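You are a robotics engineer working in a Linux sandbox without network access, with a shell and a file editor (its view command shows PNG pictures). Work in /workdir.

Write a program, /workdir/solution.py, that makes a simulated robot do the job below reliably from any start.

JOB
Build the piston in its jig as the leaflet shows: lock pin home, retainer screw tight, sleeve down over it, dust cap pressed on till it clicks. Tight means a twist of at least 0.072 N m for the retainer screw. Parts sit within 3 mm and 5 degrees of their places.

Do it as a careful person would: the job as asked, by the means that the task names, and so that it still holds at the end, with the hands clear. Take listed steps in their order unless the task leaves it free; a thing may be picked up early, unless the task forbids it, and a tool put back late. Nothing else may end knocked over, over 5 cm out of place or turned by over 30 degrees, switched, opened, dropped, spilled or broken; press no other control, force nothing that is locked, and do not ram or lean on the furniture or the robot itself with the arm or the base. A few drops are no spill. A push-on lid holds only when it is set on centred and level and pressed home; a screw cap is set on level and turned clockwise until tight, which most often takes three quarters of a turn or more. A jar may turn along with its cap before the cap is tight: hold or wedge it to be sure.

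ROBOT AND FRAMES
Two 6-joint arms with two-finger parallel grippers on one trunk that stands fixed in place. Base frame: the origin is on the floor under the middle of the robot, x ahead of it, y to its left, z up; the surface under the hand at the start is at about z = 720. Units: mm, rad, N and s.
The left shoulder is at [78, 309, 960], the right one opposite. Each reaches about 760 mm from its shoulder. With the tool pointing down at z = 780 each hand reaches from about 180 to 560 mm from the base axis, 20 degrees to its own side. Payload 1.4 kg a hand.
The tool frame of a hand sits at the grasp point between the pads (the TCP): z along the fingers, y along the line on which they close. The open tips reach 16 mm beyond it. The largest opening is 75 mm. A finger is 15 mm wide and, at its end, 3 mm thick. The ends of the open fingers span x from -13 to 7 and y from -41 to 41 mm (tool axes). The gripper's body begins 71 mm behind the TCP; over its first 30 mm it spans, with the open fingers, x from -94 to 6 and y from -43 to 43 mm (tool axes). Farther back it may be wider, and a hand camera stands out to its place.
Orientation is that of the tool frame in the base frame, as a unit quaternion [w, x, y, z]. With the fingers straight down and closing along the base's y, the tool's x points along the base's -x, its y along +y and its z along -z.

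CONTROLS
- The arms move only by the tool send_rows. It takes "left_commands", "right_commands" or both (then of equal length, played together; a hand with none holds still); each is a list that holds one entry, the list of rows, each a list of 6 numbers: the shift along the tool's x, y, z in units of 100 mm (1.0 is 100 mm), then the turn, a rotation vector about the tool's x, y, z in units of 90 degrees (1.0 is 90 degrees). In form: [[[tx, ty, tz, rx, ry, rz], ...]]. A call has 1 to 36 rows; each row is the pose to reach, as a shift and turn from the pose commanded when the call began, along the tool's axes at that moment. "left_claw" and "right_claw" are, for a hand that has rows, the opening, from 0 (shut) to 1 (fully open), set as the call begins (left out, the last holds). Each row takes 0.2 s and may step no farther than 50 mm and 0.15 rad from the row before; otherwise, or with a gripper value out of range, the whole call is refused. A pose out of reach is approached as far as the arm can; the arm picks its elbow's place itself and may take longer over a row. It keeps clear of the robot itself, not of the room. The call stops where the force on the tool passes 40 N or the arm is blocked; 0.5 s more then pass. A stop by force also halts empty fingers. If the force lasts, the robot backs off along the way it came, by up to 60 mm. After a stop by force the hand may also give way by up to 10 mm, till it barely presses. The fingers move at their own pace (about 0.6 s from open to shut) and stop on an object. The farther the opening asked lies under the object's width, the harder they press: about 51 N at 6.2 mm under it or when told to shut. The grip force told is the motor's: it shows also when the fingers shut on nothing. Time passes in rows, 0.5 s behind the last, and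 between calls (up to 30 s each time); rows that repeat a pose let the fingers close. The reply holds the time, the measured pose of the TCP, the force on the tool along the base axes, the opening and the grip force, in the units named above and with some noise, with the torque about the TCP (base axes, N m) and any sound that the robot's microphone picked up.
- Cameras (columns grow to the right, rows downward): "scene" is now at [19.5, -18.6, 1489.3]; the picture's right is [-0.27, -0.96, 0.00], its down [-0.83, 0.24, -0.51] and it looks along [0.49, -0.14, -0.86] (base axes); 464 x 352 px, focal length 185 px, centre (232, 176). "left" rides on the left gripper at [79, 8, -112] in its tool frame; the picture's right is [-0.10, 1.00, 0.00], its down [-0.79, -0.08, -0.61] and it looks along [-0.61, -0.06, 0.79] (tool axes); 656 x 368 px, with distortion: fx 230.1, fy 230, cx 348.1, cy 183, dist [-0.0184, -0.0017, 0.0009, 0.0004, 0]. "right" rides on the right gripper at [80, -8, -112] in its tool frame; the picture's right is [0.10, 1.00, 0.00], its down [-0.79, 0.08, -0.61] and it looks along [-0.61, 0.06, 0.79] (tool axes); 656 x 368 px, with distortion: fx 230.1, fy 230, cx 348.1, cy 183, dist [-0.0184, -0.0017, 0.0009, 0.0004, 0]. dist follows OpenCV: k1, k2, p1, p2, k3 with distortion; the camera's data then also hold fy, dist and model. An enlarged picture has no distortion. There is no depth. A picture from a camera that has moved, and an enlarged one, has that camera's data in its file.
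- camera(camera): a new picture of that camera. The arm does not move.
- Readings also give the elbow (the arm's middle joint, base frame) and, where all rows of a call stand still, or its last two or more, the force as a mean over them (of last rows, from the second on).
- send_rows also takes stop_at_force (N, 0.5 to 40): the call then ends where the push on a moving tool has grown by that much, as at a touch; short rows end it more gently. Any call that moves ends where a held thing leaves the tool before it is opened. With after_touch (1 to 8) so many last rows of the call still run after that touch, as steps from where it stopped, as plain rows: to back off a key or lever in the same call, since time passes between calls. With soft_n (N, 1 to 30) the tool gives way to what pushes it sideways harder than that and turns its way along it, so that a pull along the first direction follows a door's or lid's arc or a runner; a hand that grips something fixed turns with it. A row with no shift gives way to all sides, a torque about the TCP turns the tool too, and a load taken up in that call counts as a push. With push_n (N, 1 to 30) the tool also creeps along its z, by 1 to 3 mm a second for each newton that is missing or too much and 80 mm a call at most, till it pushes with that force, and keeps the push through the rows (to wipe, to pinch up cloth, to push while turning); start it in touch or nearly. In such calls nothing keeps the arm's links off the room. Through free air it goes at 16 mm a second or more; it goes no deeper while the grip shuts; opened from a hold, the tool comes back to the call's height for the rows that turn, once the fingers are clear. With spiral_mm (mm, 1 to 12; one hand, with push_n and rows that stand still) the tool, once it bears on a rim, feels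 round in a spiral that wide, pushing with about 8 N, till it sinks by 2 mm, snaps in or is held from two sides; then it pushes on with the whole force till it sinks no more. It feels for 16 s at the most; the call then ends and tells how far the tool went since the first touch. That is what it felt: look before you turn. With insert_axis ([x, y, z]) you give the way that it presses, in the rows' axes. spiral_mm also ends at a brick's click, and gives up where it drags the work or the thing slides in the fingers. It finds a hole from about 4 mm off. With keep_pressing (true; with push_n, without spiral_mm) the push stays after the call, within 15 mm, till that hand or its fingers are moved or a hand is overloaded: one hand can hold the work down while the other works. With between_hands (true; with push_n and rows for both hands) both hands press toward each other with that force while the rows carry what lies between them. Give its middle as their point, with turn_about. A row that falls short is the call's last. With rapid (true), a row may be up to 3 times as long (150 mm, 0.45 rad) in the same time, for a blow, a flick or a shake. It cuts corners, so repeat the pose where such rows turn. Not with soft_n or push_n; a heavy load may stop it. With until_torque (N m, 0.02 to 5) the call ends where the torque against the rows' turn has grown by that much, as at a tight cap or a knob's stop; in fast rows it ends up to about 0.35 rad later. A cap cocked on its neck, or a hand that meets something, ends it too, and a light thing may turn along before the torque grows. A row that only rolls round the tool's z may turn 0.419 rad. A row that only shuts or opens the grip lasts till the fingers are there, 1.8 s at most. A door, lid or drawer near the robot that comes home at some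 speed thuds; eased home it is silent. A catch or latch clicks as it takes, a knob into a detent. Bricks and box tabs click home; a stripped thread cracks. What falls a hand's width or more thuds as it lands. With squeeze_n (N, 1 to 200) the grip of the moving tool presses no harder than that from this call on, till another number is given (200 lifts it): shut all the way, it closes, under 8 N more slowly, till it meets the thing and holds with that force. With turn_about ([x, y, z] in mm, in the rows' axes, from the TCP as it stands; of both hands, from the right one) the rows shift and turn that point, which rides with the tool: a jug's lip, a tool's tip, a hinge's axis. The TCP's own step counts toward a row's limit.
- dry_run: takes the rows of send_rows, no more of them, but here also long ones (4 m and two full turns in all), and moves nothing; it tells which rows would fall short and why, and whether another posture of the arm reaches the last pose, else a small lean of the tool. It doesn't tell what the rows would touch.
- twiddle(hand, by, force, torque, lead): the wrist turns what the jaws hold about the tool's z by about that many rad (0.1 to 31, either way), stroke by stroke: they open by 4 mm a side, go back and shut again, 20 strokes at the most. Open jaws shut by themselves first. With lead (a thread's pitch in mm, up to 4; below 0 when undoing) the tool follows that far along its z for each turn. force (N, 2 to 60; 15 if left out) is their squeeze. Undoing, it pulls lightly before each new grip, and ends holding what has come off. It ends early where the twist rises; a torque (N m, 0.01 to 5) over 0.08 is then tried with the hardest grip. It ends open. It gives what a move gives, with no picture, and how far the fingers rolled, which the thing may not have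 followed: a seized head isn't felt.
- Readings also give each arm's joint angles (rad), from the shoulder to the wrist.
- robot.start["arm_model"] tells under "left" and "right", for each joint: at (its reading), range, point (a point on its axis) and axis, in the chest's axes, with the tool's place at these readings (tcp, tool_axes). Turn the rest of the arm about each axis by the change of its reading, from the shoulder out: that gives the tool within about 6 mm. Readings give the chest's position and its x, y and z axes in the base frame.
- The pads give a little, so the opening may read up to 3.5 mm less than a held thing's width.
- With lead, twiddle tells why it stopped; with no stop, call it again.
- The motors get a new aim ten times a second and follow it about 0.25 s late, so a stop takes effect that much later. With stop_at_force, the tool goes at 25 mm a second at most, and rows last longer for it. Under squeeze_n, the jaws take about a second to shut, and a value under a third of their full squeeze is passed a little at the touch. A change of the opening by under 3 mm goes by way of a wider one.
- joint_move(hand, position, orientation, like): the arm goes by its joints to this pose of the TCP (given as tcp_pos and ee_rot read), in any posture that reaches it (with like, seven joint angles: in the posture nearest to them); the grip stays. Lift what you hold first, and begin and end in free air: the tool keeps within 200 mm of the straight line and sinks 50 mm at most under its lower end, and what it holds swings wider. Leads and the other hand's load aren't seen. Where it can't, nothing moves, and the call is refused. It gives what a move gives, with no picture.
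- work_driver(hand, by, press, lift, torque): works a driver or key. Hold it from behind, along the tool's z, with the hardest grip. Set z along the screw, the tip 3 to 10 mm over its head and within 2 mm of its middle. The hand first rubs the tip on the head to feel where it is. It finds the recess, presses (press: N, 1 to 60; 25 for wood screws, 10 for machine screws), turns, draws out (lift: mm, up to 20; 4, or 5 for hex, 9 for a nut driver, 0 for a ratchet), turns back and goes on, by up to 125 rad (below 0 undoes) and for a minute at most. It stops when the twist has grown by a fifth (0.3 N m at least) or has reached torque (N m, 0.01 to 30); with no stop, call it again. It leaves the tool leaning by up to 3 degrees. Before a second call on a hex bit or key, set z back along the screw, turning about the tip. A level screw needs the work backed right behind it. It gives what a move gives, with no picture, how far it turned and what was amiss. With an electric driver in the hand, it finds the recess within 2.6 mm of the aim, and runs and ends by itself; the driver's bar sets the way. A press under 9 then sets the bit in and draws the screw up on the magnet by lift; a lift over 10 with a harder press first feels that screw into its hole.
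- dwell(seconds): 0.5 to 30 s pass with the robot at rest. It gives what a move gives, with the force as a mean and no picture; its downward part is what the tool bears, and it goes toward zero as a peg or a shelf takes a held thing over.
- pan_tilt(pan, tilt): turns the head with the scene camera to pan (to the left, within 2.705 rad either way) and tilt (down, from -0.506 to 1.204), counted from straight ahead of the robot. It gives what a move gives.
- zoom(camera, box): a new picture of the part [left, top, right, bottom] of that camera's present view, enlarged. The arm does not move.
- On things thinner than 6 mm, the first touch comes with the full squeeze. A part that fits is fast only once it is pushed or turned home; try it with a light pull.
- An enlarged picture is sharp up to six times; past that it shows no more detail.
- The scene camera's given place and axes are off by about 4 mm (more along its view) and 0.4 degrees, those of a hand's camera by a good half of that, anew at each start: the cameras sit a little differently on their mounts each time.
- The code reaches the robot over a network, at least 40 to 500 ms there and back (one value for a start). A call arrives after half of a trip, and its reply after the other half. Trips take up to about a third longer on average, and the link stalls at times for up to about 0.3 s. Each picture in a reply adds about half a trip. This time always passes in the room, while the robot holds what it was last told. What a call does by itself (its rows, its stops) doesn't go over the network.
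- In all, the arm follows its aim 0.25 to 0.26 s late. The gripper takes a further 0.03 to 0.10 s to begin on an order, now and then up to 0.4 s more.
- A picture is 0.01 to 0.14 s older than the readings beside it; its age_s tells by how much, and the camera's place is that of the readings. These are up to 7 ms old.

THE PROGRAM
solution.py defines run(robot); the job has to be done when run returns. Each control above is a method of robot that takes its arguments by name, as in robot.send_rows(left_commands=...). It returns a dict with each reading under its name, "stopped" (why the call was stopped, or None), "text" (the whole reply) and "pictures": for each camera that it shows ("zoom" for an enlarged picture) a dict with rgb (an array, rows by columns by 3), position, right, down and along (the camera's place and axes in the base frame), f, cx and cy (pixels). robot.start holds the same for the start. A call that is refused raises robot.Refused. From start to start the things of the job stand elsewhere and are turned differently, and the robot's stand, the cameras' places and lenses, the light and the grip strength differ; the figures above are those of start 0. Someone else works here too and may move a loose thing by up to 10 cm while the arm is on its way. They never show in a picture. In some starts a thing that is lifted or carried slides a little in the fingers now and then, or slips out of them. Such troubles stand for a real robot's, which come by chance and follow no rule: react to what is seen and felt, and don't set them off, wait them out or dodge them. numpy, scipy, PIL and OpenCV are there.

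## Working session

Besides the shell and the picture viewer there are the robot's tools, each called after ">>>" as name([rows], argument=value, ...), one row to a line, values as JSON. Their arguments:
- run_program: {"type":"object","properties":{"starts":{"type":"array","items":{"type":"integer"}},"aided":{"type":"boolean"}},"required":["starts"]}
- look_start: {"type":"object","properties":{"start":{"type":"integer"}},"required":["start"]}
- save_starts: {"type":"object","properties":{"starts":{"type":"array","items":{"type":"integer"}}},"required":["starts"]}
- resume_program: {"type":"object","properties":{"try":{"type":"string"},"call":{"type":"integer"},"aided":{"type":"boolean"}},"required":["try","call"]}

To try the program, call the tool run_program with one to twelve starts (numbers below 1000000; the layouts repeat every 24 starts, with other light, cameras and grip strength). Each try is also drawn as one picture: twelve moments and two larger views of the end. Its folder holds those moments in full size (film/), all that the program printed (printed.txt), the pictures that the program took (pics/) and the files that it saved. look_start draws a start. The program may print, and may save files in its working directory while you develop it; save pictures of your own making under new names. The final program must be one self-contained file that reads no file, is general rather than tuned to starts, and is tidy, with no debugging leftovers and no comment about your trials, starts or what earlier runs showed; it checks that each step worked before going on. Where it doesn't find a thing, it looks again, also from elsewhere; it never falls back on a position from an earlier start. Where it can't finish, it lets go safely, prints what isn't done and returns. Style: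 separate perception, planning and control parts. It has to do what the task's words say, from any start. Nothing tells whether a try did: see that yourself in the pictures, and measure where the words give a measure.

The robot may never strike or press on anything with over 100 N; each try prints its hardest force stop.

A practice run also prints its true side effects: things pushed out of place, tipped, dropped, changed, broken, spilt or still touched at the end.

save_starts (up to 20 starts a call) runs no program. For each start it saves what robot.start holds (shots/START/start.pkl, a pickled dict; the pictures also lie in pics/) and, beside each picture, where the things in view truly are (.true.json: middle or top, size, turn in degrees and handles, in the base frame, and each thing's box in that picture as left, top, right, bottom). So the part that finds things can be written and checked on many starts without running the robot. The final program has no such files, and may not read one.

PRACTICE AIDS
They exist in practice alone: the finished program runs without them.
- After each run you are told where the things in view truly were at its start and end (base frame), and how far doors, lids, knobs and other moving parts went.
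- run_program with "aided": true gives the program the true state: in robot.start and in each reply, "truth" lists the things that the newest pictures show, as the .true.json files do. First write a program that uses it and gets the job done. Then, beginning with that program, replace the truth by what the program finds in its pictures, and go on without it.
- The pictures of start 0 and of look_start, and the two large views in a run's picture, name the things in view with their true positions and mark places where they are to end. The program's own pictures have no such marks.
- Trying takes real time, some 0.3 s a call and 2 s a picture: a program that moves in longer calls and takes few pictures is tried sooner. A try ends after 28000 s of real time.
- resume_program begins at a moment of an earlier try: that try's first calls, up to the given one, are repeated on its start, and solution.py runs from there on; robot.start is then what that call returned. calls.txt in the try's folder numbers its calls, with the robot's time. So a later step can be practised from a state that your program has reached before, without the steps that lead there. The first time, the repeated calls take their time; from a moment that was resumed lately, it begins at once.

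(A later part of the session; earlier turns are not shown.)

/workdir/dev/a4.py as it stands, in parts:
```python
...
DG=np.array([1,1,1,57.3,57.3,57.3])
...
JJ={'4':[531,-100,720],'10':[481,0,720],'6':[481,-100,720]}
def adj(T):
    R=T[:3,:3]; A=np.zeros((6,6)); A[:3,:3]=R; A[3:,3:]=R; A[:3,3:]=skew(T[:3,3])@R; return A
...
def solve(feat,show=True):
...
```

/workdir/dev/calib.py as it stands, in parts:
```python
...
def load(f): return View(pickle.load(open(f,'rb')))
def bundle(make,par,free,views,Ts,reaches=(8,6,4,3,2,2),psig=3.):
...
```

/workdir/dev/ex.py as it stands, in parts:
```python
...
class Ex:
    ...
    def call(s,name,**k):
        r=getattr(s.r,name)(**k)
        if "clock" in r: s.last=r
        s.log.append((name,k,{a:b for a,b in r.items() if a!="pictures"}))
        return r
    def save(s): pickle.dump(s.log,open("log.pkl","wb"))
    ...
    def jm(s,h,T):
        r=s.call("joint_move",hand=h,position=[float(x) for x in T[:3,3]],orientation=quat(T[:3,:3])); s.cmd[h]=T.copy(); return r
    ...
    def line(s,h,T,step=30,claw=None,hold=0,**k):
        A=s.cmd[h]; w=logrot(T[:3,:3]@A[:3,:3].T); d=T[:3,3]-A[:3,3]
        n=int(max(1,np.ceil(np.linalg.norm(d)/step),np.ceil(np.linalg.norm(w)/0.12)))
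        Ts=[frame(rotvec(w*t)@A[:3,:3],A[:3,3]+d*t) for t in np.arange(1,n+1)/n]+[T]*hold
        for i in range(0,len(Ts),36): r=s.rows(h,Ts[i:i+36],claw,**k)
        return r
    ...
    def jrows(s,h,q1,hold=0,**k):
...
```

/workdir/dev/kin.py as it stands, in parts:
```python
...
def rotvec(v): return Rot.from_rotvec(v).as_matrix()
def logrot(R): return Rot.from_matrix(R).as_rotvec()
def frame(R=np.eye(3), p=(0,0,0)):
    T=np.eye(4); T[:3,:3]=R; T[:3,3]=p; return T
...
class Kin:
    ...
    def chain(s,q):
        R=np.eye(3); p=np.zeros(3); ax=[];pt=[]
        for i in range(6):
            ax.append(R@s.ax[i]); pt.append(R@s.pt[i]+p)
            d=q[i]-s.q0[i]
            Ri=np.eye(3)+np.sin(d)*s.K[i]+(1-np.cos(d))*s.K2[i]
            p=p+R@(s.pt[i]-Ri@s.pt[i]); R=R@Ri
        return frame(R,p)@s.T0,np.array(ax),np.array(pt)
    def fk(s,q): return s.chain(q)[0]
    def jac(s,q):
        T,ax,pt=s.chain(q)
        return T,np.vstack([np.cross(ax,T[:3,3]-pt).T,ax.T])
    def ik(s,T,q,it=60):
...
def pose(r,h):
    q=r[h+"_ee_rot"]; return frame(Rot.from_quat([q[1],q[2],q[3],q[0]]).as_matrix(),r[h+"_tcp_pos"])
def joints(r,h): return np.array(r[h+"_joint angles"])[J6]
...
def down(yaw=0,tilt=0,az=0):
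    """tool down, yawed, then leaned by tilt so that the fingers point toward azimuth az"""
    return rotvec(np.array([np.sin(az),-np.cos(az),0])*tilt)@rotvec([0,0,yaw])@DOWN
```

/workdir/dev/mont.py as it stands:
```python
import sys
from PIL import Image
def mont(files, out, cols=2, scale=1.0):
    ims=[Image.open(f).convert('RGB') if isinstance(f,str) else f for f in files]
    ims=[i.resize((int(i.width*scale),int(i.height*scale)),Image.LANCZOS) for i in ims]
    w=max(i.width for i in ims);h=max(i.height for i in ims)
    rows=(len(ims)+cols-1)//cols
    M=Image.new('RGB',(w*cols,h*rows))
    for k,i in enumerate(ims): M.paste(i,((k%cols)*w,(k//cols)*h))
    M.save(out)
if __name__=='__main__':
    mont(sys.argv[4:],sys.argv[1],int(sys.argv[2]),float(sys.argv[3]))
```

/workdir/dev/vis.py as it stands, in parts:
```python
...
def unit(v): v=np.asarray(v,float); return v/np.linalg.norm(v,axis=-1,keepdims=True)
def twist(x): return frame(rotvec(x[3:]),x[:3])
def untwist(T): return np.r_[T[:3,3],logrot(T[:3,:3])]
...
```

```bash
cd /workdir/dev; cat > a6.py <<'EOF'
from a4 import *
def solve2(feat,tw,sJ=3.):
    names={}; x={}; wt=np.ones(len(D))
    for it in range(4):
        rows=[]
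        for d in D:
            g=(d['run'],d['hand']); F=feat(d,g)
            dq=sum(x.get(k,0)*v for k,v in F.items())
            Mx=np.array([x.get((g,'m',i),0) for i in range(6)]); Jx=np.array([x.get((d['run'],'J',i),0) for i in range(6)])
            T,ax,pt=d['K'].chain(d['qq']+dq); TW=tw(d,g,T,ax,pt)
            C=twist(sum((x.get(k,0)*v for k,v in TW.items()),np.zeros(6)))@T@d['M']@twist(Mx)
            Jp=frame(p=JJ[d['run']])@twist(Jx); sc=x.get('scale',0)
            Cm=d['C'].copy(); Cm[:3,3]*=1+sc
            r=untwist(Cm@inv(inv(Jp)@C)); AJ=adj(inv(Jp))
            Jq=AJ@np.vstack([np.cross(pt,ax).T,ax.T])
            cols={k:Jq@v for k,v in F.items()}|{k:AJ@v for k,v in TW.items()}
            A=adj(inv(Jp)@C)
            for i in range(6): cols[(g,'m',i)]=A[:,i]
            for i in (0,1,5): cols[(d['run'],'J',i)]=-np.eye(6)[i]
            cols['scale']=-np.r_[d['C'][:3,3],0,0,0]
            Cv=np.linalg.inv(d['H'])*1+np.diag([.2,.2,.2,.001,.001,.001])**2
            W=np.linalg.cholesky(np.linalg.inv(Cv)).T
            rows.append((cols,r,W,1/np.sqrt(1+np.sum((W@r)**2)/30) if it>1 else 1))
            for k in cols: names.setdefault(k,len(names))
        A=np.zeros((6*len(rows),len(names))); b=np.zeros(6*len(rows))
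        for n,(cols,r,W,w) in enumerate(rows):
            for k,v in cols.items(): A[6*n:6*n+6,names[k]]=w*W@v
            b[6*n:6*n+6]=w*W@r
        sg=np.array([0.1 if k=='scale' else ([2.5]*3+[.005]*3)[k[2]] if k[1]=='m' else (sJ if k[2]<3 else .001) if k[1]=='J' else 10 if k[1][0]=='T' else 0.06 for k in names])
        x0=np.array([x.get(k,0) for k in names])
        dx=np.linalg.solve(A.T@A+np.diag(1/sg**2),A.T@b-x0/sg**2)
        x={k:x0[i]+dx[i] for k,i in names.items()}
    R=np.array([r[1] for r in rows]); print('mad',1.48*np.median(np.abs(R),0)*DG,'chi',b.std(),'scale',x['scale'])
    return x,R
def none(d,g,T,ax,pt): return {}
def tr(v): return np.r_[v,0,0,0]
def base(d,g,T,ax,pt): return {(g,'Tb',i):tr(np.eye(3)[i]) for i in range(3)}
def links(d,g,T,ax,pt): return {(g,'Tl',i):tr(unit(pt[i+1]-pt[i])) for i in (1,2)}|{(g,'Tl',3):tr(np.cross(ax[3],ax[4]))}
def ro(p,a): return np.r_[np.cross(p,a),a]
def baserot(d,g,T,ax,pt): return {(g,'Rb',i):ro(pt[0],np.eye(3)[i]) for i in range(2)}
def axes(d,g,T,ax,pt): return {(g,'Ra',i):ro(pt[i],np.cross(ax[i],ax[i+1] if i in(0,3,4) else [0,0,1])) for i in range(5)}
for fs,ts in (([off],[]),([off,grav,back],[]),([off,grav,back],[base]),([off,grav,back],[links]),([off,grav,back],[baserot]),([off,grav,back],[base,baserot,links,axes])):
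    print([f.__name__ for f in fs+ts])
    x,R=solve2(lambda d,g:{k:v for f in fs for k,v in f(d,g).items()},lambda *a:{k:v for f in ts for k,v in f(*a).items()},sJ=3 if len(ts)!=1 else 1)
    print({k[1:]:round(float(np.degrees(v)),2) for k,v in x.items() if k[0]=='G'})
    for g in G: print(g,np.array([v if k[1][0] in 'T' else v*57.3 for k,v in x.items() if k[0]==g and k[1]!='m']))
    print(np.array([[x[(r,'J',i)] for i in (0,1)] for r in JJ]).ravel())
EOF
python3 a6.py
```

```text
['off']
mad [1.   1.11 0.83 0.38 0.38 0.25] chi 1.5990424500630045 scale 0.003929963510406264
{}
('4', 'left') [ 0.22  0.4  -0.03  0.75 -0.04  0.39]
('4', 'right') [ 0.3  -0.3   0.69  0.93  1.86  0.85]
('10', 'left') [-1.34  0.33  0.57  2.23 -2.68  3.11]
('10', 'right') [-0.11  0.42  0.27  2.47  0.88 -0.7 ]
('6', 'left') [-0.4   0.13  0.64 -1.11 -0.53 -1.31]
('6', 'right') [-0.71 -0.39  0.74 -0.49 -0.97 -0.49]
[-15.74  -3.6  -20.53  -2.22  -9.32  -0.62]
['off', 'grav', 'back']
mad [0.58 0.8  0.55 0.3  0.43 0.2 ] chi 1.4106656128691846 scale -0.000389034388193523
{('g1', 1): 0.96, ('g1', 2): -1.02, ('g1', 3): 5.55, ('g1', 4): 2.91, ('g1', 5): -5.4, ('g2', 1): 0.16, ('g2', 2): 1.23, ('b', 0): -0.14, ('b', 1): -0.09, ('b', 2): -0.02, ('b', 3): -0.02, ('b', 4): -0.07, ('b', 5): -0.09}
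('4', 'left') [ 0.17  0.17 -0.51  0.66 -0.13  0.35]
('4', 'right') [ 0.26 -0.5   0.21  1.    1.88  0.88]
('10', 'left') [-1.53  0.04  0.14  2.26 -2.74  3.04]
('10', 'right') [-0.16  0.17 -0.22  2.49  0.93 -0.72]
('6', 'left') [-0.41 -0.18  0.19 -1.   -0.47 -1.37]
('6', 'right') [-0.64 -0.71  0.39 -0.39 -0.85 -0.41]
[-14.89  -3.77 -19.04  -1.96  -8.81  -0.24]
['off', 'grav', 'back', 'base']
mad [0.52 0.8  0.5  0.45 0.35 0.22] chi 1.3543635520661061 scale -0.0009802334575592885
{('g1', 1): 0.74, ('g1', 2): -0.81, ('g1', 3): 5.07, ('g1', 4): 0.63, ('g1', 5): -4.68, ('g2', 1): 0.5, ('g2', 2): 1.02, ('b', 0): -0.14, ('b', 1): -0.09, ('b', 2): -0.02, ('b', 3): -0.03, ('b', 4): -0.07, ('b', 5): -0.1}
('4', 'left') [-0.15 -0.27 -0.56  0.9  -0.14  0.06 12.35  1.34 -4.35]
('4', 'right') [ 0.65 -0.75  0.1   1.31  1.82  1.19 16.58  0.51 -2.76]
('10', 'left') [-0.72 -0.31 -0.11  2.64 -2.76  3.32 22.55  7.77 -4.36]
('10', 'right') [ 0.19 -0.32 -0.26  2.75  0.89 -0.57 20.49 -0.79 -3.99]
('6', 'left') [-0.34 -0.17  0.18 -1.11 -0.48 -1.4   8.57  1.1  -0.12]
('6', 'right') [-0.08 -0.39  0.47 -0.66 -0.83 -0.37 10.69 -3.63  2.13]
[-0.29 -0.02 -0.43 -0.07 -0.19  0.03]
['off', 'grav', 'back', 'links']
mad [0.49 0.85 0.6  0.34 0.35 0.22] chi 1.3971867096399455 scale 0.002887930144691548
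{('g1', 1): 1.52, ('g1', 2): -1.27, ('g1', 3): 6.63, ('g1', 4): 0.32, ('g1', 5): -5.77, ('g2', 1): -0.22, ('g2', 2): 0.97, ('b', 0): -0.14, ('b', 1): -0.08, ('b', 2): -0.02, ('b', 3): -0.03, ('b', 4): -0.07, ('b', 5): -0.09}
('4', 'left') [-0.33 -0.41 -0.13  0.73 -0.17 -0.03  1.06  0.83  3.59]
('4', 'right') [ 0.21 -0.58 -0.06  1.27  1.79  0.82  2.36  2.7  -0.42]
('10', 'left') [-1.62 -0.33  0.25  2.42 -2.73  2.89  0.81  1.24  1.93]
('10', 'right') [-0.37 -0.35  0.04  2.5   0.94 -0.9   0.07  0.46 -2.73]
('6', 'left') [-0.58 -0.4   0.44 -1.11 -0.49 -1.38  0.06 -1.32  2.16]
('6', 'right') [-0.48 -0.49  0.2  -0.38 -0.83 -0.38  1.34 -0.59 -0.18]
[ -9.78  -1.63 -16.71  -2.62  -8.15   1.49]
['off', 'grav', 'back', 'baserot']
mad [0.57 0.73 0.35 0.17 0.19 0.21] chi 1.2309193852876295 scale -0.0015302415850567581
{('g1', 1): 0.76, ('g1', 2): -0.08, ('g1', 3): 5.78, ('g1', 4): 6.95, ('g1', 5): -3.74, ('g2', 1): -0.12, ('g2', 2): 0.67, ('b', 0): -0.15, ('b', 1): -0.08, ('b', 2): -0.02, ('b', 3): -0.02, ('b', 4): -0.08, ('b', 5): -0.09}
('4', 'left') [ 0.14  0.3  -0.77  0.74 -0.23  0.52  0.4  -0.33]
('4', 'right') [ 0.23  0.13 -0.16  1.01  1.91  0.74  0.16 -0.34]
('10', 'left') [-1.34  0.57 -0.31  2.39 -2.79  3.37  0.61 -0.73]
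('10', 'right') [-0.14  0.52 -0.48  2.54  0.78 -0.64 -0.35 -0.57]
('6', 'left') [-0.1   1.38 -0.38 -1.12 -0.49 -0.56  0.17 -1.54]
('6', 'right') [-0.62  0.83 -0.1  -0.42 -0.95 -0.5  -0.2  -1.26]
[-13.31  -3.51 -17.72  -2.02  -7.23  -1.02]
['off', 'grav', 'back', 'base', 'baserot', 'links', 'axes']
mad [0.45 0.56 0.37 0.12 0.19 0.12] chi 1.1194799495569467 scale -0.02204316316027375
{('g1', 1): 3.17, ('g1', 2): -3.47, ('g1', 3): 5.78, ('g1', 4): 6.05, ('g1', 5): -3.19, ('g2', 1): -1.99, ('g2', 2): 3.59, ('b', 0): -0.15, ('b', 1): -0.08, ('b', 2): -0.03, ('b', 3): -0.03, ('b', 4): -0.09, ('b', 5): -0.09}
('4', 'left') [-0.3   0.14 -0.24  0.68 -0.33  0.47 17.05 -4.73 -7.42  0.05 -0.72 -3.83 -4.34 -0.79  3.79 -3.56 -0.11  0.14 -0.1 ]
('4', 'right') [ 0.64 -0.43  0.05  1.38  1.74  1.01 22.21  4.77 -8.66  0.12 -0.2  -5.4  -5.39  3.55 -2.17 -2.59  0.3  -0.05  0.11]
('10', 'left') [-0.7  -0.2   0.11  2.81 -2.62  3.81 24.86 -1.22 -9.07  0.61 -0.66 -5.15 -5.3  -2.38 -1.73  1.55 -0.05  0.    0.33]
('10', 'right') [ 0.12 -0.09  0.01  2.85  0.83 -0.21 25.35  5.29 -8.09 -0.35 -0.62 -6.26 -5.26  2.66  0.31  0.03  0.44  0.31  0.31]
('6', 'left') [-0.22  0.31  0.71 -1.48 -0.62 -0.55 15.71 -7.82 -2.8   0.49 -1.26 -6.55 -5.97 -0.24  3.03 -3.08  0.11  0.14  0.06]
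('6', 'right') [-0.14  0.36  0.16 -0.33 -1.05 -0.08 15.12  2.32 -7.38 -0.21 -1.07 -5.07 -5.12  3.52 -2.08 -2.42  0.26 -0.02  0.01]
[-3.53 -0.   -4.52 -0.37 -2.77  0.49]
```

```bash
cd /workdir/dev; cat > a7.py <<'EOF'
from calib import *; from ex import *
np.set_printoptions(precision=2,suppress=True,linewidth=190)
for run in (4,10,6):
    S=pickle.load(open(f'../shots/{run}/start.pkl','rb')); L=pickle.load(open(f'../runs/007_start{run}/log.pkl','rb'))
    K={h:Kin(S,h) for h in ('left','right')}; cmd={}; rec={h:[] for h in K}; cur=None
    for name,k,r in L:
        if name=='joint_move':
            q=k['orientation']; cmd[k['hand']]=frame(Rot.from_quat(q[1:]+q[:1]).as_matrix(),k['position'])
        if name=='send_rows':
            h='left' if 'left_commands' in k else 'right'; rows=np.array(k[h+'_commands'][0]); f=lambda x:cmd[h]@frame(rotvec(x[3:]*np.pi/2),x[:3]*100)
            qp,_=K[h].ik(cmd[h],joints(r,h)); cmd[h]=f(rows[-1]); qc,_=K[h].ik(cmd[h],joints(r,h)); cur=(h,qc,qp,K[h].ik(pose(r,h),joints(r,h))[0],r)
        if name=='dwell' and cur:
            h,qc,qp,q1,r1=cur; q2=K[h].ik(pose(r,h),joints(r,h))[0]; rec[h].append((qc,qc-qp,qc-q1,qc-q2,r['clock']-r1['clock'],r[h+'_force']))
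    for h in K:
        R=rec[h]; dq=np.array([x[1] for x in R]); e1=np.degrees([x[2] for x in R]); e2=np.degrees([x[3] for x in R])
        print(run,h,'dt',np.mean([x[4] for x in R]), 'F',np.std([x[5] for x in R],0))
        for e in (e1,e2):
            print('   +',np.array([e[dq[:,j]>0.1,j].mean() for j in range(6)]),np.array([e[dq[:,j]>0.1,j].std() for j in range(6)]),'-',np.array([e[dq[:,j]<-0.1,j].mean() for j in range(6)]),np.array([e[dq[:,j]<-0.1,j].std() for j in range(6)]))
EOF
python3 a7.py
```

```text
4 left dt 1.7777777777777848 F [2.84 2.05 0.85]
   + [0.18 1.34 0.48 0.62 0.67 0.57] [0.17 0.29 0.53 0.31 0.19 0.19] - [-0.02 -1.49 -0.84 -0.7  -0.77 -0.55] [0.24 0.29 0.53 0.35 0.19 0.17]
   + [0.16 1.31 0.49 0.58 0.59 0.46] [0.17 0.33 0.43 0.35 0.19 0.16] - [-0.01 -1.45 -0.79 -0.64 -0.7  -0.48] [0.24 0.22 0.59 0.21 0.23 0.14]
4 right dt 1.7888888888888903 F [2.48 1.92 0.81]
   + [0.11 1.21 0.65 0.64 0.78 0.78] [0.14 0.22 0.35 0.37 0.25 0.13] - [-0.19 -1.32 -0.79 -0.77 -0.55 -0.7 ] [0.12 0.28 0.37 0.33 0.13 0.14]
   + [0.1  1.19 0.58 0.57 0.69 0.67] [0.14 0.21 0.35 0.4  0.23 0.14] - [-0.18 -1.31 -0.77 -0.66 -0.52 -0.59] [0.11 0.25 0.37 0.3  0.14 0.2 ]
10 left dt 1.369444444444448 F [3.03 2.49 0.73]
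   + [0.17 1.26 0.77 0.53 0.84 0.62] [0.17 0.32 0.36 0.38 0.21 0.15] - [-0.22 -1.39 -0.98 -0.81 -0.81 -0.64] [0.22 0.36 0.47 0.33 0.21 0.12]
   + [0.18 1.29 0.77 0.54 0.81 0.54] [0.16 0.33 0.33 0.42 0.19 0.16] - [-0.21 -1.39 -1.01 -0.74 -0.74 -0.5 ] [0.21 0.34 0.5  0.32 0.18 0.1 ]
10 right dt 1.3527777777777779 F [2.54 2.42 1.01]
   + [0.2  1.23 0.7  0.74 0.79 0.54] [0.21 0.26 0.27 0.36 0.21 0.44] - [-0.27 -1.32 -0.9  -0.83 -0.69 -0.78] [0.21 0.33 0.46 0.3  0.16 0.16]
   + [0.19 1.25 0.68 0.72 0.69 0.45] [0.2  0.22 0.22 0.27 0.18 0.38] - [-0.26 -1.32 -0.92 -0.8  -0.61 -0.65] [0.21 0.32 0.36 0.25 0.18 0.17]
6 left dt 1.7777777777777801 F [2.89 2.41 0.65]
   + [0.18 1.34 0.65 0.82 0.84 0.69] [0.21 0.4  0.31 0.48 0.18 0.16] - [-0.11 -1.32 -1.18 -0.82 -0.97 -0.73] [0.17 0.21 0.68 0.3  0.22 0.15]
   + [0.17 1.3  0.63 0.69 0.78 0.61] [0.19 0.45 0.31 0.59 0.15 0.15] - [-0.09 -1.3  -1.07 -0.72 -0.9  -0.65] [0.16 0.23 0.78 0.33 0.23 0.17]
6 right dt 1.7722222222222204 F [2.59 2.23 0.82]
   + [0.17 1.22 0.66 0.8  0.79 0.76] [0.17 0.22 0.22 0.24 0.24 0.23] - [-0.32 -1.24 -0.96 -0.79 -0.67 -0.75] [0.13 0.24 0.34 0.31 0.19 0.2 ]
   + [0.17 1.19 0.61 0.71 0.73 0.7 ] [0.16 0.21 0.22 0.28 0.23 0.21] - [-0.31 -1.2  -0.9  -0.68 -0.62 -0.67] [0.14 0.24 0.36 0.32 0.19 0.18]
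```

```bash
cd /workdir/dev; cat >> a7.py <<'EOF'
    for h in K:
        A=[];B=[];E=[]
        cmd={}
        tau=[];err=[]
        for x,(name,k,r) in zip(rec[h],[l for l in L if l[0]=='dwell'][(0 if h=='right' else 36):]):
            T,J=K[h].jac(x[0]-x[3]); J[:3]/=1000
            tau.append(J.T@np.r_[r[h+'_mean force'],r[h+'_moment']]); err.append(x[3])
        tau=np.array(tau);err=np.array(err)
        print(h,'kp',[(round(np.polyfit(err[:,j],tau[:,j],1)[0],1),round(np.corrcoef(err[:,j],tau[:,j])[0,1],2)) for j in range(6)])
EOF
python3 a7.py | grep kp | sed 's/np.float64//g'
cd ..; cat > solution.py <<'EOF'
import sys; sys.path.insert(0,'/workdir/dev')
from ex import *
D=np.radians
def run(robot):
    e=Ex(robot); h="right"; K=e.K[h]
    T=frame(down(0.3,0.4,0.3),[480,-120,870]); e.jm(h,T); q0,_=K.ik(T,e.q(h))
    def rd(): return np.degrees(K.ik(e.T(h),e.q(h))[0]-q0)
    e.call("dwell",seconds=1); print(rd())
    w=D([0.25,1.3,0.8,0.7,0.75,0.65])
    for a in [0,0.5,1,1.2,1.4,1.5,1.6,1.7,1.8,1.9,2,1,0.5,0.2,0,-0.1,-0.2,-0.3,-0.4,-0.5,-1]:
        e.rows(h,[K.fk(q0+w*a)]); print(a,np.degrees(w*a),rd(),e.last["clock"])
    for i in range(4): e.call("dwell",seconds=2); print("dwell",rd())
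    for amp,n,k in ((2,8,1),(2,8,2),(2,14,1),(3,12,2),(2,8,1),(2,8,2),(2,14,1),(3,12,2)):
        e.rows(h,[K.fk(q0+w*4*np.random.choice([-1,1],6))]*2)
        e.rows(h,[K.fk(q0+w*amp*(1-i/n)*(-1)**i) for i in range(n+1) for _ in range(k)]); print("dither",amp,n,k,rd(),e.T(h)[:3,3]-T[:3,3])
    for i in range(3): e.call("dwell",seconds=4); print("dwell",rd())
    e.save()
EOF
```

```text
left kp [((-21.3), (-0.27)), ((5.5), (0.33)), ((-49.6), (-0.78)), ((27.6), (0.45)), ((-2.7), (-0.21)), ((-2.6), (-0.2))]
right kp [((-49.3), (-0.49)), ((6.7), (0.44)), ((-55.9), (-0.84)), ((31.9), (0.58)), ((2.5), (0.25)), ((-3.8), (-0.4))]
left kp [((-8.8), (-0.11)), ((11.8), (0.71)), ((-52.3), (-0.88)), ((41.2), (0.64)), ((-0.3), (-0.04)), ((-5.1), (-0.33))]
right kp [((-10.9), (-0.23)), ((13.5), (0.75)), ((-61.8), (-0.92)), ((47.8), (0.82)), ((-3.3), (-0.34)), ((-6.1), (-0.46))]
left kp [((-21.6), (-0.22)), ((10.1), (0.6)), ((-41.9), (-0.77)), ((34.6), (0.66)), ((-1.9), (-0.23)), ((-4.2), (-0.38))]
right kp [((-12.4), (-0.16)), ((10.7), (0.63)), ((-58.7), (-0.89)), ((35.3), (0.69)), ((1.3), (0.14)), ((-4.0), (-0.44))]
```

>>> run_program(starts=[4])

```text
start 4: the program crashed; ended at 34 s after 28 calls; force stops 0; side effects: none; picture: runs/008_start4/film.png
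truly, at the start (base frame, mm): piston rod middle [714.0, 178.0, 741.0], turned -143.0 degrees; lock pin middle [397.0, -10.0, 729.0], turned -172.0 degrees; cup seal middle [416.0, -287.0, 745.0], turned -97.0 degrees; cup retainer middle [407.0, -366.0, 745.0], turned -97.0 degrees; flanged sleeve middle [473.0, 316.0, 746.0], turned -46.0 degrees; retainer screw middle [522.0, -408.0, 728.0], turned 131.0 degrees; dust cap middle [468.0, 115.0, 730.0], turned 26.0 degrees; white seal board middle [413.0, -312.0, 733.0], turned -97.0 degrees; electric cross screwdriver middle [599.0, -350.0, 879.0], turned -90.0 degrees; way bar (green end pushed in: it drives in; red: o middle [594.0, -350.0, 828.0], slid to 5.0 (shut -5.0, open 5.0); electric cross screwdriver shaft middle [600.0, -350.0, 775.0], turned to -0.0 degrees (shut 0.0, open 360.0)
truly, at the end (base frame, mm): piston rod middle [714.0, 178.0, 741.0], turned -143.0 degrees; lock pin middle [397.0, -10.0, 729.0], turned -172.0 degrees; cup seal middle [416.0, -287.0, 745.0], turned -97.0 degrees; cup retainer middle [407.0, -366.0, 745.0], turned -97.0 degrees; flanged sleeve middle [473.0, 316.0, 746.0], turned -46.0 degrees; retainer screw middle [522.0, -408.0, 728.0], turned 131.0 degrees; dust cap middle [468.0, 115.0, 730.0], turned 26.0 degrees; white seal board middle [413.0, -312.0, 733.0], turned -97.0 degrees; electric cross screwdriver middle [599.0, -350.0, 879.0], turned -90.0 degrees; way bar (green end pushed in: it drives in; red: o middle [594.0, -350.0, 828.0], slid to 5.0 (shut -5.0, open 5.0); piston fork middle [580.0, 100.0, 758.0], turned -90.0 degrees; electric cross screwdriver shaft middle [600.0, -350.0, 775.0], turned to -0.0 degrees (shut 0.0, open 360.0); leaflet middle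 [764.0, -146.0, 853.0], turned -90.0 degrees
truly, parts that move: way bar (green end pushed in: it drives in; red: o slides from -5 (shut) to 5 (open) mm: 5 at the start, 5 to 5 on the way, 5 at the end; electric cross screwdriver shaft turns from 0 (shut) to 360 (open) degrees: -0 at the start, -0 to -0 on the way, -0 at the end
.5 [0.12 0.65 0.4  0.35 0.38 0.33] [ 0.28 -0.79  0.64  0.72 -0.36 -0.51] 5.1
1 [0.25 1.3  0.8  0.7  0.75 0.65] [ 0.24 -0.11  0.75  0.63  0.03 -0.  ] 6.0
1.2 [0.3  1.56 0.96 0.84 0.9  0.78] [0.27 0.24 0.73 0.68 0.18 0.02] 7.0
1.4 [0.35 1.82 1.12 0.98 1.05 0.91] [0.28 0.88 0.74 0.68 0.3  0.29] 7.9
1.5 [0.38 1.95 1.2  1.05 1.12 0.97] [0.32 0.87 0.81 0.63 0.33 0.43] 8.8
1.6 [0.4  2.08 1.28 1.12 1.2  1.04] [0.45 0.88 0.85 0.61 0.98 0.57] 9.8
1.7 [0.42 2.21 1.36 1.19 1.27 1.1 ] [0.34 1.03 0.76 0.76 0.88 0.48] 10.8
1.8 [0.45 2.34 1.44 1.26 1.35 1.17] [0.28 1.04 1.25 0.61 0.77 0.46] 11.7
1.9 [0.47 2.47 1.52 1.33 1.43 1.23] [0.42 1.21 1.29 0.69 0.98 0.58] 12.7
2 [0.5 2.6 1.6 1.4 1.5 1.3] [0.38 1.21 1.49 0.59 0.94 0.55] 13.6
1 [0.25 1.3  0.8  0.7  0.75 0.65] [0.24 1.28 1.28 0.82 0.77 0.57] 14.5
0.5 [0.12 0.65 0.4  0.35 0.38 0.33] [0.23 1.25 1.3  0.7  0.8  0.54] 15.4
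0.2 [0.05 0.26 0.16 0.14 0.15 0.13] [0.2  1.21 0.85 0.74 0.42 0.44] 16.4
0 [0. 0. 0. 0. 0. 0.] [0.22 1.17 0.85 0.65 0.32 0.36] 17.3
-0.1 [-0.03 -0.13 -0.08 -0.07 -0.08 -0.07] [0.23 1.21 0.49 0.73 0.41 0.45] 18.3
-0.2 [-0.05 -0.26 -0.16 -0.14 -0.15 -0.13] [0.2  1.05 0.71 0.37 0.13 0.47] 19.3
-0.3 [-0.07 -0.39 -0.24 -0.21 -0.23 -0.2 ] [0.23 1.09 0.58 0.48 0.22 0.36] 20.2
-0.4 [-0.1  -0.52 -0.32 -0.28 -0.3  -0.26] [0.17 0.92 0.48 0.1  0.02 0.31] 21.1
-0.5 [-0.12 -0.65 -0.4  -0.35 -0.38 -0.33] [ 0.18  0.83  0.59 -0.03  0.05  0.31] 22.1
-1 [-0.25 -1.3  -0.8  -0.7  -0.75 -0.65] [ 0.19  0.47 -0.08  0.03  0.04  0.14] 23.0
dwell [ 0.12  0.32 -0.16 -0.   -0.06 -0.04]
dwell [ 0.09  0.34 -0.29  0.1  -0.05  0.04]
dwell [ 0.06  0.31 -0.34  0.18 -0.06  0.02]
dwell [ 0.05  0.23 -0.28  0.09 -0.04 -0.  ]
Traceback (most recent call last):
  File "solution.py", line 14, in run
    e.rows(h,[K.fk(q0+w*4*np.random.choice([-1,1],6))]*2)
    ~~~~~~^^^^^^^^^^^^^^^^^^^^^^^^^^^^^^^^^^^^^^^^^^^^^^^
  File "/workdir/dev/ex.py", line 37, in rows
    r=s.call("send_rows",**k); s.cmd[h]=Ts[-1].copy()
  File "/workdir/dev/ex.py", line 21, in call
    r=getattr(s.r,name)(**k)
Refused: row 1 steps farther than a row can; nothing moved
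```

```bash
cd /workdir; head -14 runs/008_start4/printed.txt
```

```text
[ 0.28 -0.9   0.78  0.59 -0.33 -0.52]
0 [0. 0. 0. 0. 0. 0.] [ 0.27 -0.89  0.75  0.6  -0.33 -0.52] 4.1
0.5 [0.12 0.65 0.4  0.35 0.38 0.33] [ 0.28 -0.79  0.64  0.72 -0.36 -0.51] 5.1
1 [0.25 1.3  0.8  0.7  0.75 0.65] [ 0.24 -0.11  0.75  0.63  0.03 -0.  ] 6.0
1.2 [0.3  1.56 0.96 0.84 0.9  0.78] [0.27 0.24 0.73 0.68 0.18 0.02] 7.0
1.4 [0.35 1.82 1.12 0.98 1.05 0.91] [0.28 0.88 0.74 0.68 0.3  0.29] 7.9
1.5 [0.38 1.95 1.2  1.05 1.12 0.97] [0.32 0.87 0.81 0.63 0.33 0.43] 8.8
1.6 [0.4  2.08 1.28 1.12 1.2  1.04] [0.45 0.88 0.85 0.61 0.98 0.57] 9.8
1.7 [0.42 2.21 1.36 1.19 1.27 1.1 ] [0.34 1.03 0.76 0.76 0.88 0.48] 10.8
1.8 [0.45 2.34 1.44 1.26 1.35 1.17] [0.28 1.04 1.25 0.61 0.77 0.46] 11.7
1.9 [0.47 2.47 1.52 1.33 1.43 1.23] [0.42 1.21 1.29 0.69 0.98 0.58] 12.7
2 [0.5 2.6 1.6 1.4 1.5 1.3] [0.38 1.21 1.49 0.59 0.94 0.55] 13.6
1 [0.25 1.3  0.8  0.7  0.75 0.65] [0.24 1.28 1.28 0.82 0.77 0.57] 14.5
0.5 [0.12 0.65 0.4  0.35 0.38 0.33] [0.23 1.25 1.3  0.7  0.8  0.54] 15.4
```

```bash
cd /workdir; cat > solution.py <<'EOF'
import sys; sys.path.insert(0,'/workdir/dev')
from ex import *
D=np.radians
def run(robot):
    e=Ex(robot); h="right"; K=e.K[h]
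    T=frame(down(0.3,0.4,0.3),[480,-120,870]); e.jm(h,T); q0,_=K.ik(T,e.q(h))
    def rd(): return np.degrees(e.q(h)-q0), e.T(h)[:3,3]-T[:3,3]
    w=D([0.25,1.3,0.8,0.7,0.75,0.65])
    for amp,n,k in ((1.6,8,1),(1.6,8,2),(1.6,16,1),(1.3,16,2)):
      for rep in range(3):
        e.jrows(h,q0+w*3*np.random.choice([-1,1],6))
        e.jrows(h,q0)
        e.rows(h,[K.fk(q0+w*amp*(1-i/n)*(-1)**i) for i in range(n+1) for _ in range(k)]); print("dither",amp,n,k,*rd())
    for i in range(3): e.call("dwell",seconds=4); print("dwell",*rd())
    # iterative control
    for rep in range(4):
        e.jrows(h,q0+w*3*np.random.choice([-1,1],6))
        qc=q0.copy()
        for it in range(6):
            err=q0-K.ik(e.T(h),e.q(h))[0]
            qc=q0+0.85*w*np.clip(err/D(0.25),-1,1)
            e.jrows(h,qc,hold=1); print("iter",it,*rd())
    # stiffness
    e.rows(h,[e.cmd[h]]*3,claw=0)
    for R in (down(0,0.6,0),down(1.2,0.5,1.2)):
        T=frame(R,[330,-130,760]); e.jrows(h,K.ik(T,e.q(h))[0])
        for z in range(745,675,-7):
            T=frame(R,[330,-130,z]); r=e.line(h,T,hold=3); qc=K.ik(T,e.q(h))[0]; _,J=K.jac(e.q(h)); J[:3]/=1000
            print(z,e.T(h)[:3,3],r[h+"_mean force"],np.degrees(qc-e.q(h)),J.T@np.r_[r[h+"_mean force"],r[h+"_moment"]],r["stopped"])
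            if r["stopped"]: break
        e.jm(h,frame(R,[330,-130,800]))
    e.save()
EOF
```

```text
(no output)
```

>>> run_program(starts=[4])

```text
start 4: the program crashed; ended at 4 s after 4 calls; force stops 0; side effects: none; picture: runs/009_start4/film.png
truly, at the start (base frame, mm): piston rod middle [714.0, 178.0, 741.0], turned -143.0 degrees; lock pin middle [397.0, -10.0, 729.0], turned -172.0 degrees; cup seal middle [416.0, -287.0, 745.0], turned -97.0 degrees; cup retainer middle [407.0, -366.0, 745.0], turned -97.0 degrees; flanged sleeve middle [473.0, 316.0, 746.0], turned -46.0 degrees; retainer screw middle [522.0, -408.0, 728.0], turned 131.0 degrees; dust cap middle [468.0, 115.0, 730.0], turned 26.0 degrees; white seal board middle [413.0, -312.0, 733.0], turned -97.0 degrees; electric cross screwdriver middle [599.0, -350.0, 879.0], turned -90.0 degrees; way bar (green end pushed in: it drives in; red: o middle [594.0, -350.0, 828.0], slid to 5.0 (shut -5.0, open 5.0); electric cross screwdriver shaft middle [600.0, -350.0, 775.0], turned to -0.0 degrees (shut 0.0, open 360.0)
truly, at the end (base frame, mm): piston rod middle [714.0, 178.0, 741.0], turned -143.0 degrees; lock pin middle [397.0, -10.0, 729.0], turned -172.0 degrees; cup seal middle [416.0, -287.0, 745.0], turned -97.0 degrees; cup retainer middle [407.0, -366.0, 745.0], turned -97.0 degrees; flanged sleeve middle [473.0, 316.0, 746.0], turned -46.0 degrees; retainer screw middle [522.0, -408.0, 728.0], turned 131.0 degrees; dust cap middle [468.0, 115.0, 730.0], turned 26.0 degrees; white seal board middle [413.0, -312.0, 733.0], turned -97.0 degrees; electric cross screwdriver middle [599.0, -350.0, 879.0], turned -90.0 degrees; way bar (green end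 pushed in: it drives in; red: o middle [594.0, -350.0, 828.0], slid to 5.0 (shut -5.0, open 5.0); electric cross screwdriver shaft middle [600.0, -350.0, 775.0], turned to -0.0 degrees (shut 0.0, open 360.0); piston fork middle [580.0, 100.0, 758.0], turned -90.0 degrees; leaflet middle [764.0, -146.0, 853.0], turned -90.0 degrees
truly, parts that move: way bar (green end pushed in: it drives in; red: o slides from -5 (shut) to 5 (open) mm: 5 at the start, 5 to 5 on the way, 5 at the end; electric cross screwdriver shaft turns from 0 (shut) to 360 (open) degrees: -0 at the start, -0 to -0 on the way, -0 at the end
Traceback (most recent call last):
  File "solution.py", line 13, in run
    e.rows(h,[K.fk(q0+w*amp*(1-i/n)*(-1)**i) for i in range(n+1) for _ in range(k)]); print("dither",amp,n,k,*rd())
    ~~~~~~^^^^^^^^^^^^^^^^^^^^^^^^^^^^^^^^^^^^^^^^^^^^^^^^^^^^^^^^^^^^^^^^^^^^^^^^^^
  File "/workdir/dev/ex.py", line 37, in rows
    r=s.call("send_rows",**k); s.cmd[h]=Ts[-1].copy()
  File "/workdir/dev/ex.py", line 21, in call
    r=getattr(s.r,name)(**k)
Refused: row 2 steps farther than a row can; nothing moved
```

```bash
cd /workdir; head -32 runs/009_start4/printed.txt
```

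```text
Traceback (most recent call last):
  File "solution.py", line 13, in run
    e.rows(h,[K.fk(q0+w*amp*(1-i/n)*(-1)**i) for i in range(n+1) for _ in range(k)]); print("dither",amp,n,k,*rd())
    ~~~~~~^^^^^^^^^^^^^^^^^^^^^^^^^^^^^^^^^^^^^^^^^^^^^^^^^^^^^^^^^^^^^^^^^^^^^^^^^^
  File "/workdir/dev/ex.py", line 37, in rows
    r=s.call("send_rows",**k); s.cmd[h]=Ts[-1].copy()
  File "/workdir/dev/ex.py", line 21, in call
    r=getattr(s.r,name)(**k)
Refused: row 2 steps farther than a row can; nothing moved
```

```bash
cd /workdir; sed -i 's/K.fk(q0+w\*amp\*(1-i/K.fk(q0+w*np.array([1,1,-1,-1,1,1])*amp*(1-i/' solution.py
```

```text
(no output)
```

>>> run_program(starts=[4])

```text
start 4: the program crashed; ended at 142 s after 77 calls; force stops 1, the hardest at 44 N; side effects: none; picture: runs/010_start4/film.png
truly, at the start (base frame, mm): piston rod middle [714.0, 178.0, 741.0], turned -143.0 degrees; lock pin middle [397.0, -10.0, 729.0], turned -172.0 degrees; cup seal middle [416.0, -287.0, 745.0], turned -97.0 degrees; cup retainer middle [407.0, -366.0, 745.0], turned -97.0 degrees; flanged sleeve middle [473.0, 316.0, 746.0], turned -46.0 degrees; retainer screw middle [522.0, -408.0, 728.0], turned 131.0 degrees; dust cap middle [468.0, 115.0, 730.0], turned 26.0 degrees; white seal board middle [413.0, -312.0, 733.0], turned -97.0 degrees; electric cross screwdriver middle [599.0, -350.0, 879.0], turned -90.0 degrees; way bar (green end pushed in: it drives in; red: o middle [594.0, -350.0, 828.0], slid to 5.0 (shut -5.0, open 5.0); electric cross screwdriver shaft middle [600.0, -350.0, 775.0], turned to -0.0 degrees (shut 0.0, open 360.0)
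truly, at the end (base frame, mm): piston rod middle [714.0, 178.0, 741.0], turned -143.0 degrees; lock pin middle [397.0, -10.0, 729.0], turned -172.0 degrees; cup seal middle [416.0, -287.0, 745.0], turned -97.0 degrees; cup retainer middle [407.0, -366.0, 745.0], turned -97.0 degrees; flanged sleeve middle [473.0, 316.0, 746.0], turned -46.0 degrees; retainer screw middle [522.0, -408.0, 728.0], turned 131.0 degrees; dust cap middle [468.0, 115.0, 730.0], turned 26.0 degrees; white seal board middle [413.0, -312.0, 733.0], turned -97.0 degrees; piston fork middle [580.0, 100.0, 758.0], turned -90.0 degrees; electric cross screwdriver shaft middle [600.0, -350.0, 775.0], turned to -0.0 degrees (shut 0.0, open 360.0); way bar (green end pushed in: it drives in; red: o middle [594.0, -350.0, 828.0], slid to 5.0 (shut -5.0, open 5.0); electric cross screwdriver middle [599.0, -350.0, 879.0], turned -90.0 degrees; leaflet middle [764.0, -146.0, 853.0], turned -90.0 degrees
truly, parts that move: way bar (green end pushed in: it drives in; red: o slides from -5 (shut) to 5 (open) mm: 5 at the start, 5 to 5 on the way, 5 at the end; electric cross screwdriver shaft turns from 0 (shut) to 360 (open) degrees: -0 at the start, -0 to -0 on the way, -0 at the end
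iter 4 [ 0.08  0.24  0.07 -0.01  0.01 -0.05] [-0.6  0.6 -1.7]
iter 5 [ 0.08  0.24  0.07 -0.01  0.01 -0.05] [-0.6  0.6 -1.6]
iter 0 [ 0.08  0.12  0.75 -0.12  0.01  0.06] [-3.8 -0.9 -4.6]
iter 1 [ 0.08  0.01 -0.22 -0.12  0.01  0.06] [1.  0.9 0.6]
iter 2 [ 0.08  0.01  0.24 -0.12  0.01 -0.05] [-1.  -0.2 -2. ]
iter 3 [ 0.08  0.01  0.18 -0.01  0.01 -0.05] [-1.2 -0.3 -1.9]
iter 4 [ 0.08  0.01  0.18 -0.01  0.01  0.06] [-1.1 -0.2 -1.9]
iter 5 [ 0.08  0.01  0.18 -0.01  0.01 -0.05] [-1.  -0.3 -1.7]
iter 0 [-0.03 -0.28  1.15 -0.3   0.01 -0.22] [-4.1 -2.5 -3.8]
iter 1 [-0.03 -0.28  0.58 -0.3   0.01 -0.16] [-0.9 -1.  -0.8]
iter 2 [-0.03 -0.28  0.58 -0.3   0.01 -0.16] [-0.9 -1.  -0.7]
iter 3 [-0.03 -0.28  0.47 -0.3   0.01 -0.16] [-0.8 -0.9 -0.7]
iter 4 [-0.03 -0.28  0.47 -0.3   0.01 -0.16] [-0.8 -0.6 -0.6]
iter 5 [-0.15 -0.17 -0.05  0.1  -0.05 -0.16] [ 0.3 -0.8  1. ]
iter 0 [ 0.08  0.01  0.58  0.1  -0.28  0.18] [-3.6  0.1 -3.1]
iter 1 [ 0.08 -0.05  0.47 -0.01 -0.05  0.06] [-2.6  0.1 -2.2]
iter 2 [ 0.2   0.01  0.35 -0.01 -0.05  0.18] [-2.3  0.4 -1.9]
iter 3 [ 0.08  0.01  0.07 -0.01 -0.16  0.06] [-0.9  0.7 -0.4]
iter 4 [ 0.08  0.01  0.07 -0.01 -0.16  0.06] [-0.8  0.7 -0.3]
iter 5 [ 0.08  0.01  0.07 -0.01 -0.05  0.06] [-0.8  0.7 -0.3]
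745 [ 333.5 -127.9  750.1] [0.48, -0.09, 1.66] [ 0.38  0.83  0.7  -0.96  0.65  0.71] [-0.07 -0.52 -0.43 -0.16  0.07 -0.04] None
738 [ 334.  -128.1  743. ] [0.36, -0.08, 1.7] [ 0.38  0.92  0.55 -0.84  0.65  0.71] [-0.05 -0.51 -0.38 -0.14  0.07 -0.04] None
731 [ 332.8 -128.8  737.6] [-1.84, -1.04, 6.2] [ 0.15  1.39  0.5  -1.6   0.36  0.66] [ 0.06 -1.34 -0.11  0.03  0.13 -0.07] None
724 [ 333.4 -129.7  736.6] [-6.48, -1.73, 17.06] [-0.14  2.97  0.46 -3.02 -0.73  0.66] [ 0.62 -3.62 -0.13  0.14  0.19 -0.09] None
717 [ 333.1 -129.6  735.7] [-12.31, -2.27, 28.42] [-0.65  4.45  0.37 -4.41 -1.65  0.66] [ 1.46 -5.89  0.13  0.36  0.2  -0.14] None
710 [ 331.4 -130.6  732.4] [-15.46, -3.28, 36.34] [-1.05  5.54 -0.01 -5.64 -2.33  0.71] [ 1.61 -7.41  0.37  0.5   0.49 -0.15] None
Traceback (most recent call last):
  File "solution.py", line 29, in run
    print(z,e.T(h)[:3,3],r[h+"_mean force"],np.degrees(qc-e.q(h)),J.T@np.r_[r[h+"_mean force"],r[h+"_moment"]],r["stopped"])
                         ~^^^^^^^^^^^^^^^^^
KeyError: 'right_mean force'
```

```bash
cd /workdir; head -36 runs/010_start4/printed.txt
```

```text
dither 1.6 8 1 [ 0.2   1.04  0.24 -0.12  0.24  0.18] [-3.2 -0.4 -9.2]
dither 1.6 8 1 [-0.2   0.01  0.07 -0.3   0.24 -0.34] [ 1.9 -2.2 -0.6]
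dither 1.6 8 1 [ 0.2   1.21  0.24 -0.41  0.24 -0.22] [ -2.   -0.5 -10.5]
dither 1.6 8 2 [-0.03  0.12  0.07 -0.01  0.01  0.06] [-0.1 -0.4 -1.5]
dither 1.6 8 2 [-0.03  0.01  0.24 -0.01 -0.28 -0.22] [-1.3 -0.6 -1.4]
dither 1.6 8 2 [-0.03 -0.17  0.47 -0.3   0.01  0.06] [-0.8 -0.7 -0.8]
dither 1.6 16 1 [ 0.08 -0.17  0.07  0.28  0.35 -0.34] [-0.8 -1.3  0.1]
dither 1.6 16 1 [-0.15 -0.45 -0.16 -0.01  0.24  0.35] [ 2.  -1.1  3.7]
dither 1.6 16 1 [ 0.2  -0.28  0.47  0.1   0.12 -0.16] [-2.4 -0.1 -0.4]
dither 1.3 16 2 [-0.03  0.12  0.24  0.1  -0.05  0.18] [-1.6 -1.3 -2.7]
dither 1.3 16 2 [ 0.08 -0.05  0.64 -0.12 -0.05  0.06] [-2.9 -0.4 -2.4]
dither 1.3 16 2 [-0.03  0.41  0.18  0.1   0.01  0.18] [-2.  -1.2 -4.1]
dwell [-0.03  0.41  0.18  0.1   0.01  0.18] [-1.8 -1.1 -3.8]
dwell [-0.03  0.35  0.18  0.1   0.01  0.18] [-1.5 -1.2 -3.6]
dwell [-0.03  0.35  0.07  0.1   0.01  0.18] [-1.4 -1.1 -3.4]
iter 0 [ 0.08  0.24  0.24 -0.3  -0.16 -0.05] [-1.2  0.4 -2.9]
iter 1 [ 0.08  0.24  0.35 -0.18 -0.05 -0.05] [-1.8  0.2 -3.4]
iter 2 [ 0.08  0.24  0.07 -0.12 -0.05 -0.05] [-0.7  0.4 -1.9]
iter 3 [ 0.08  0.24  0.07 -0.01 -0.05 -0.05] [-0.7  0.5 -1.8]
iter 4 [ 0.08  0.24  0.07 -0.01  0.01 -0.05] [-0.6  0.6 -1.7]
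iter 5 [ 0.08  0.24  0.07 -0.01  0.01 -0.05] [-0.6  0.6 -1.6]
iter 0 [ 0.08  0.12  0.75 -0.12  0.01  0.06] [-3.8 -0.9 -4.6]
iter 1 [ 0.08  0.01 -0.22 -0.12  0.01  0.06] [1.  0.9 0.6]
iter 2 [ 0.08  0.01  0.24 -0.12  0.01 -0.05] [-1.  -0.2 -2. ]
iter 3 [ 0.08  0.01  0.18 -0.01  0.01 -0.05] [-1.2 -0.3 -1.9]
iter 4 [ 0.08  0.01  0.18 -0.01  0.01  0.06] [-1.1 -0.2 -1.9]
iter 5 [ 0.08  0.01  0.18 -0.01  0.01 -0.05] [-1.  -0.3 -1.7]
iter 0 [-0.03 -0.28  1.15 -0.3   0.01 -0.22] [-4.1 -2.5 -3.8]
iter 1 [-0.03 -0.28  0.58 -0.3   0.01 -0.16] [-0.9 -1.  -0.8]
iter 2 [-0.03 -0.28  0.58 -0.3   0.01 -0.16] [-0.9 -1.  -0.7]
iter 3 [-0.03 -0.28  0.47 -0.3   0.01 -0.16] [-0.8 -0.9 -0.7]
iter 4 [-0.03 -0.28  0.47 -0.3   0.01 -0.16] [-0.8 -0.6 -0.6]
iter 5 [-0.15 -0.17 -0.05  0.1  -0.05 -0.16] [ 0.3 -0.8  1. ]
iter 0 [ 0.08  0.01  0.58  0.1  -0.28  0.18] [-3.6  0.1 -3.1]
iter 1 [ 0.08 -0.05  0.47 -0.01 -0.05  0.06] [-2.6  0.1 -2.2]
iter 2 [ 0.2   0.01  0.35 -0.01 -0.05  0.18] [-2.3  0.4 -1.9]
```

```bash
cd /workdir
cat > solution.py <<'EOF'
import sys; sys.path.insert(0,'/workdir/dev')
from ex import *
D=np.radians
def fused(K,T,q):
    q0=q.copy(); W=np.array([10,10,10,1500,1500,1500.])
    for i in range(3):
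        A,J=K.jac(q); e=np.r_[T[:3,3]-A[:3,3],logrot(T[:3,:3]@A[:3,:3].T)]*W; J=J*W[:,None]
        q=q+np.linalg.solve(J.T@J+np.eye(6)*1500**2,J.T@e+1500**2*(q0-q))
    return q
def run(robot):
    e=Ex(robot); h="right"; K=e.K[h]
    T=frame(down(0.3,0.4,0.3),[530,-120,860]); e.jm(h,T); q0,_=K.ik(T,e.q(h))
    rq=lambda: fused(K,e.T(h),e.q(h))
    w=D([0.25,1.3,0.8,0.7,0.75,0.65])
    e.call("dwell",seconds=1)
    for j in (3,4,2,1,0):
        q=rq(); e.jrows(h,q,hold=1); q=rq(); out=[]
        for a in np.arange(0.6,2.6,0.12):
            qc=q.copy(); qc[j]+=a*w[j]; e.rows(h,[K.fk(qc)]); out.append(np.degrees(rq()-q)[j])
        print("stair",j,np.degrees(w[j])*0.12,np.array(out))
        for n in (1,2):
          out=[]
          for a in (0.9,1.1,1.1,1.3,1.3,1.5,1.5,1.8,1.8,-0.9,-1.1,-1.1,-1.3,-1.3,-1.5,-1.5,-1.8,-1.8):
            q=rq(); qc=q.copy(); qc[j]+=a*w[j]; e.rows(h,[K.fk(qc)]*n+[K.fk(q)]); out.append(np.degrees(rq()-q)[j])
          print("pulse",j,n,np.array(out))
    for up,nr in ((12,3),(12,6),(25,6)):
      for rep in range(5):
        qu,_=K.ik(frame(T[:3,:3],T[:3,3]+[0,0,up]),q0); s=np.sign(q0-qu)
        e.rows(h,[K.fk(q0+(qu-q0)*t-s*w) for t in (0.5,1,1)]+[K.fk(qu+(q0-qu)*t+s*w) for t in np.linspace(0,1,nr+1)])
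        print("ilc",up,nr,np.degrees(q0-qu),np.degrees(rq()-q0),e.T(h)[:3,3]-T[:3,3])
    e.save()
EOF
```

```text
(no output)
```

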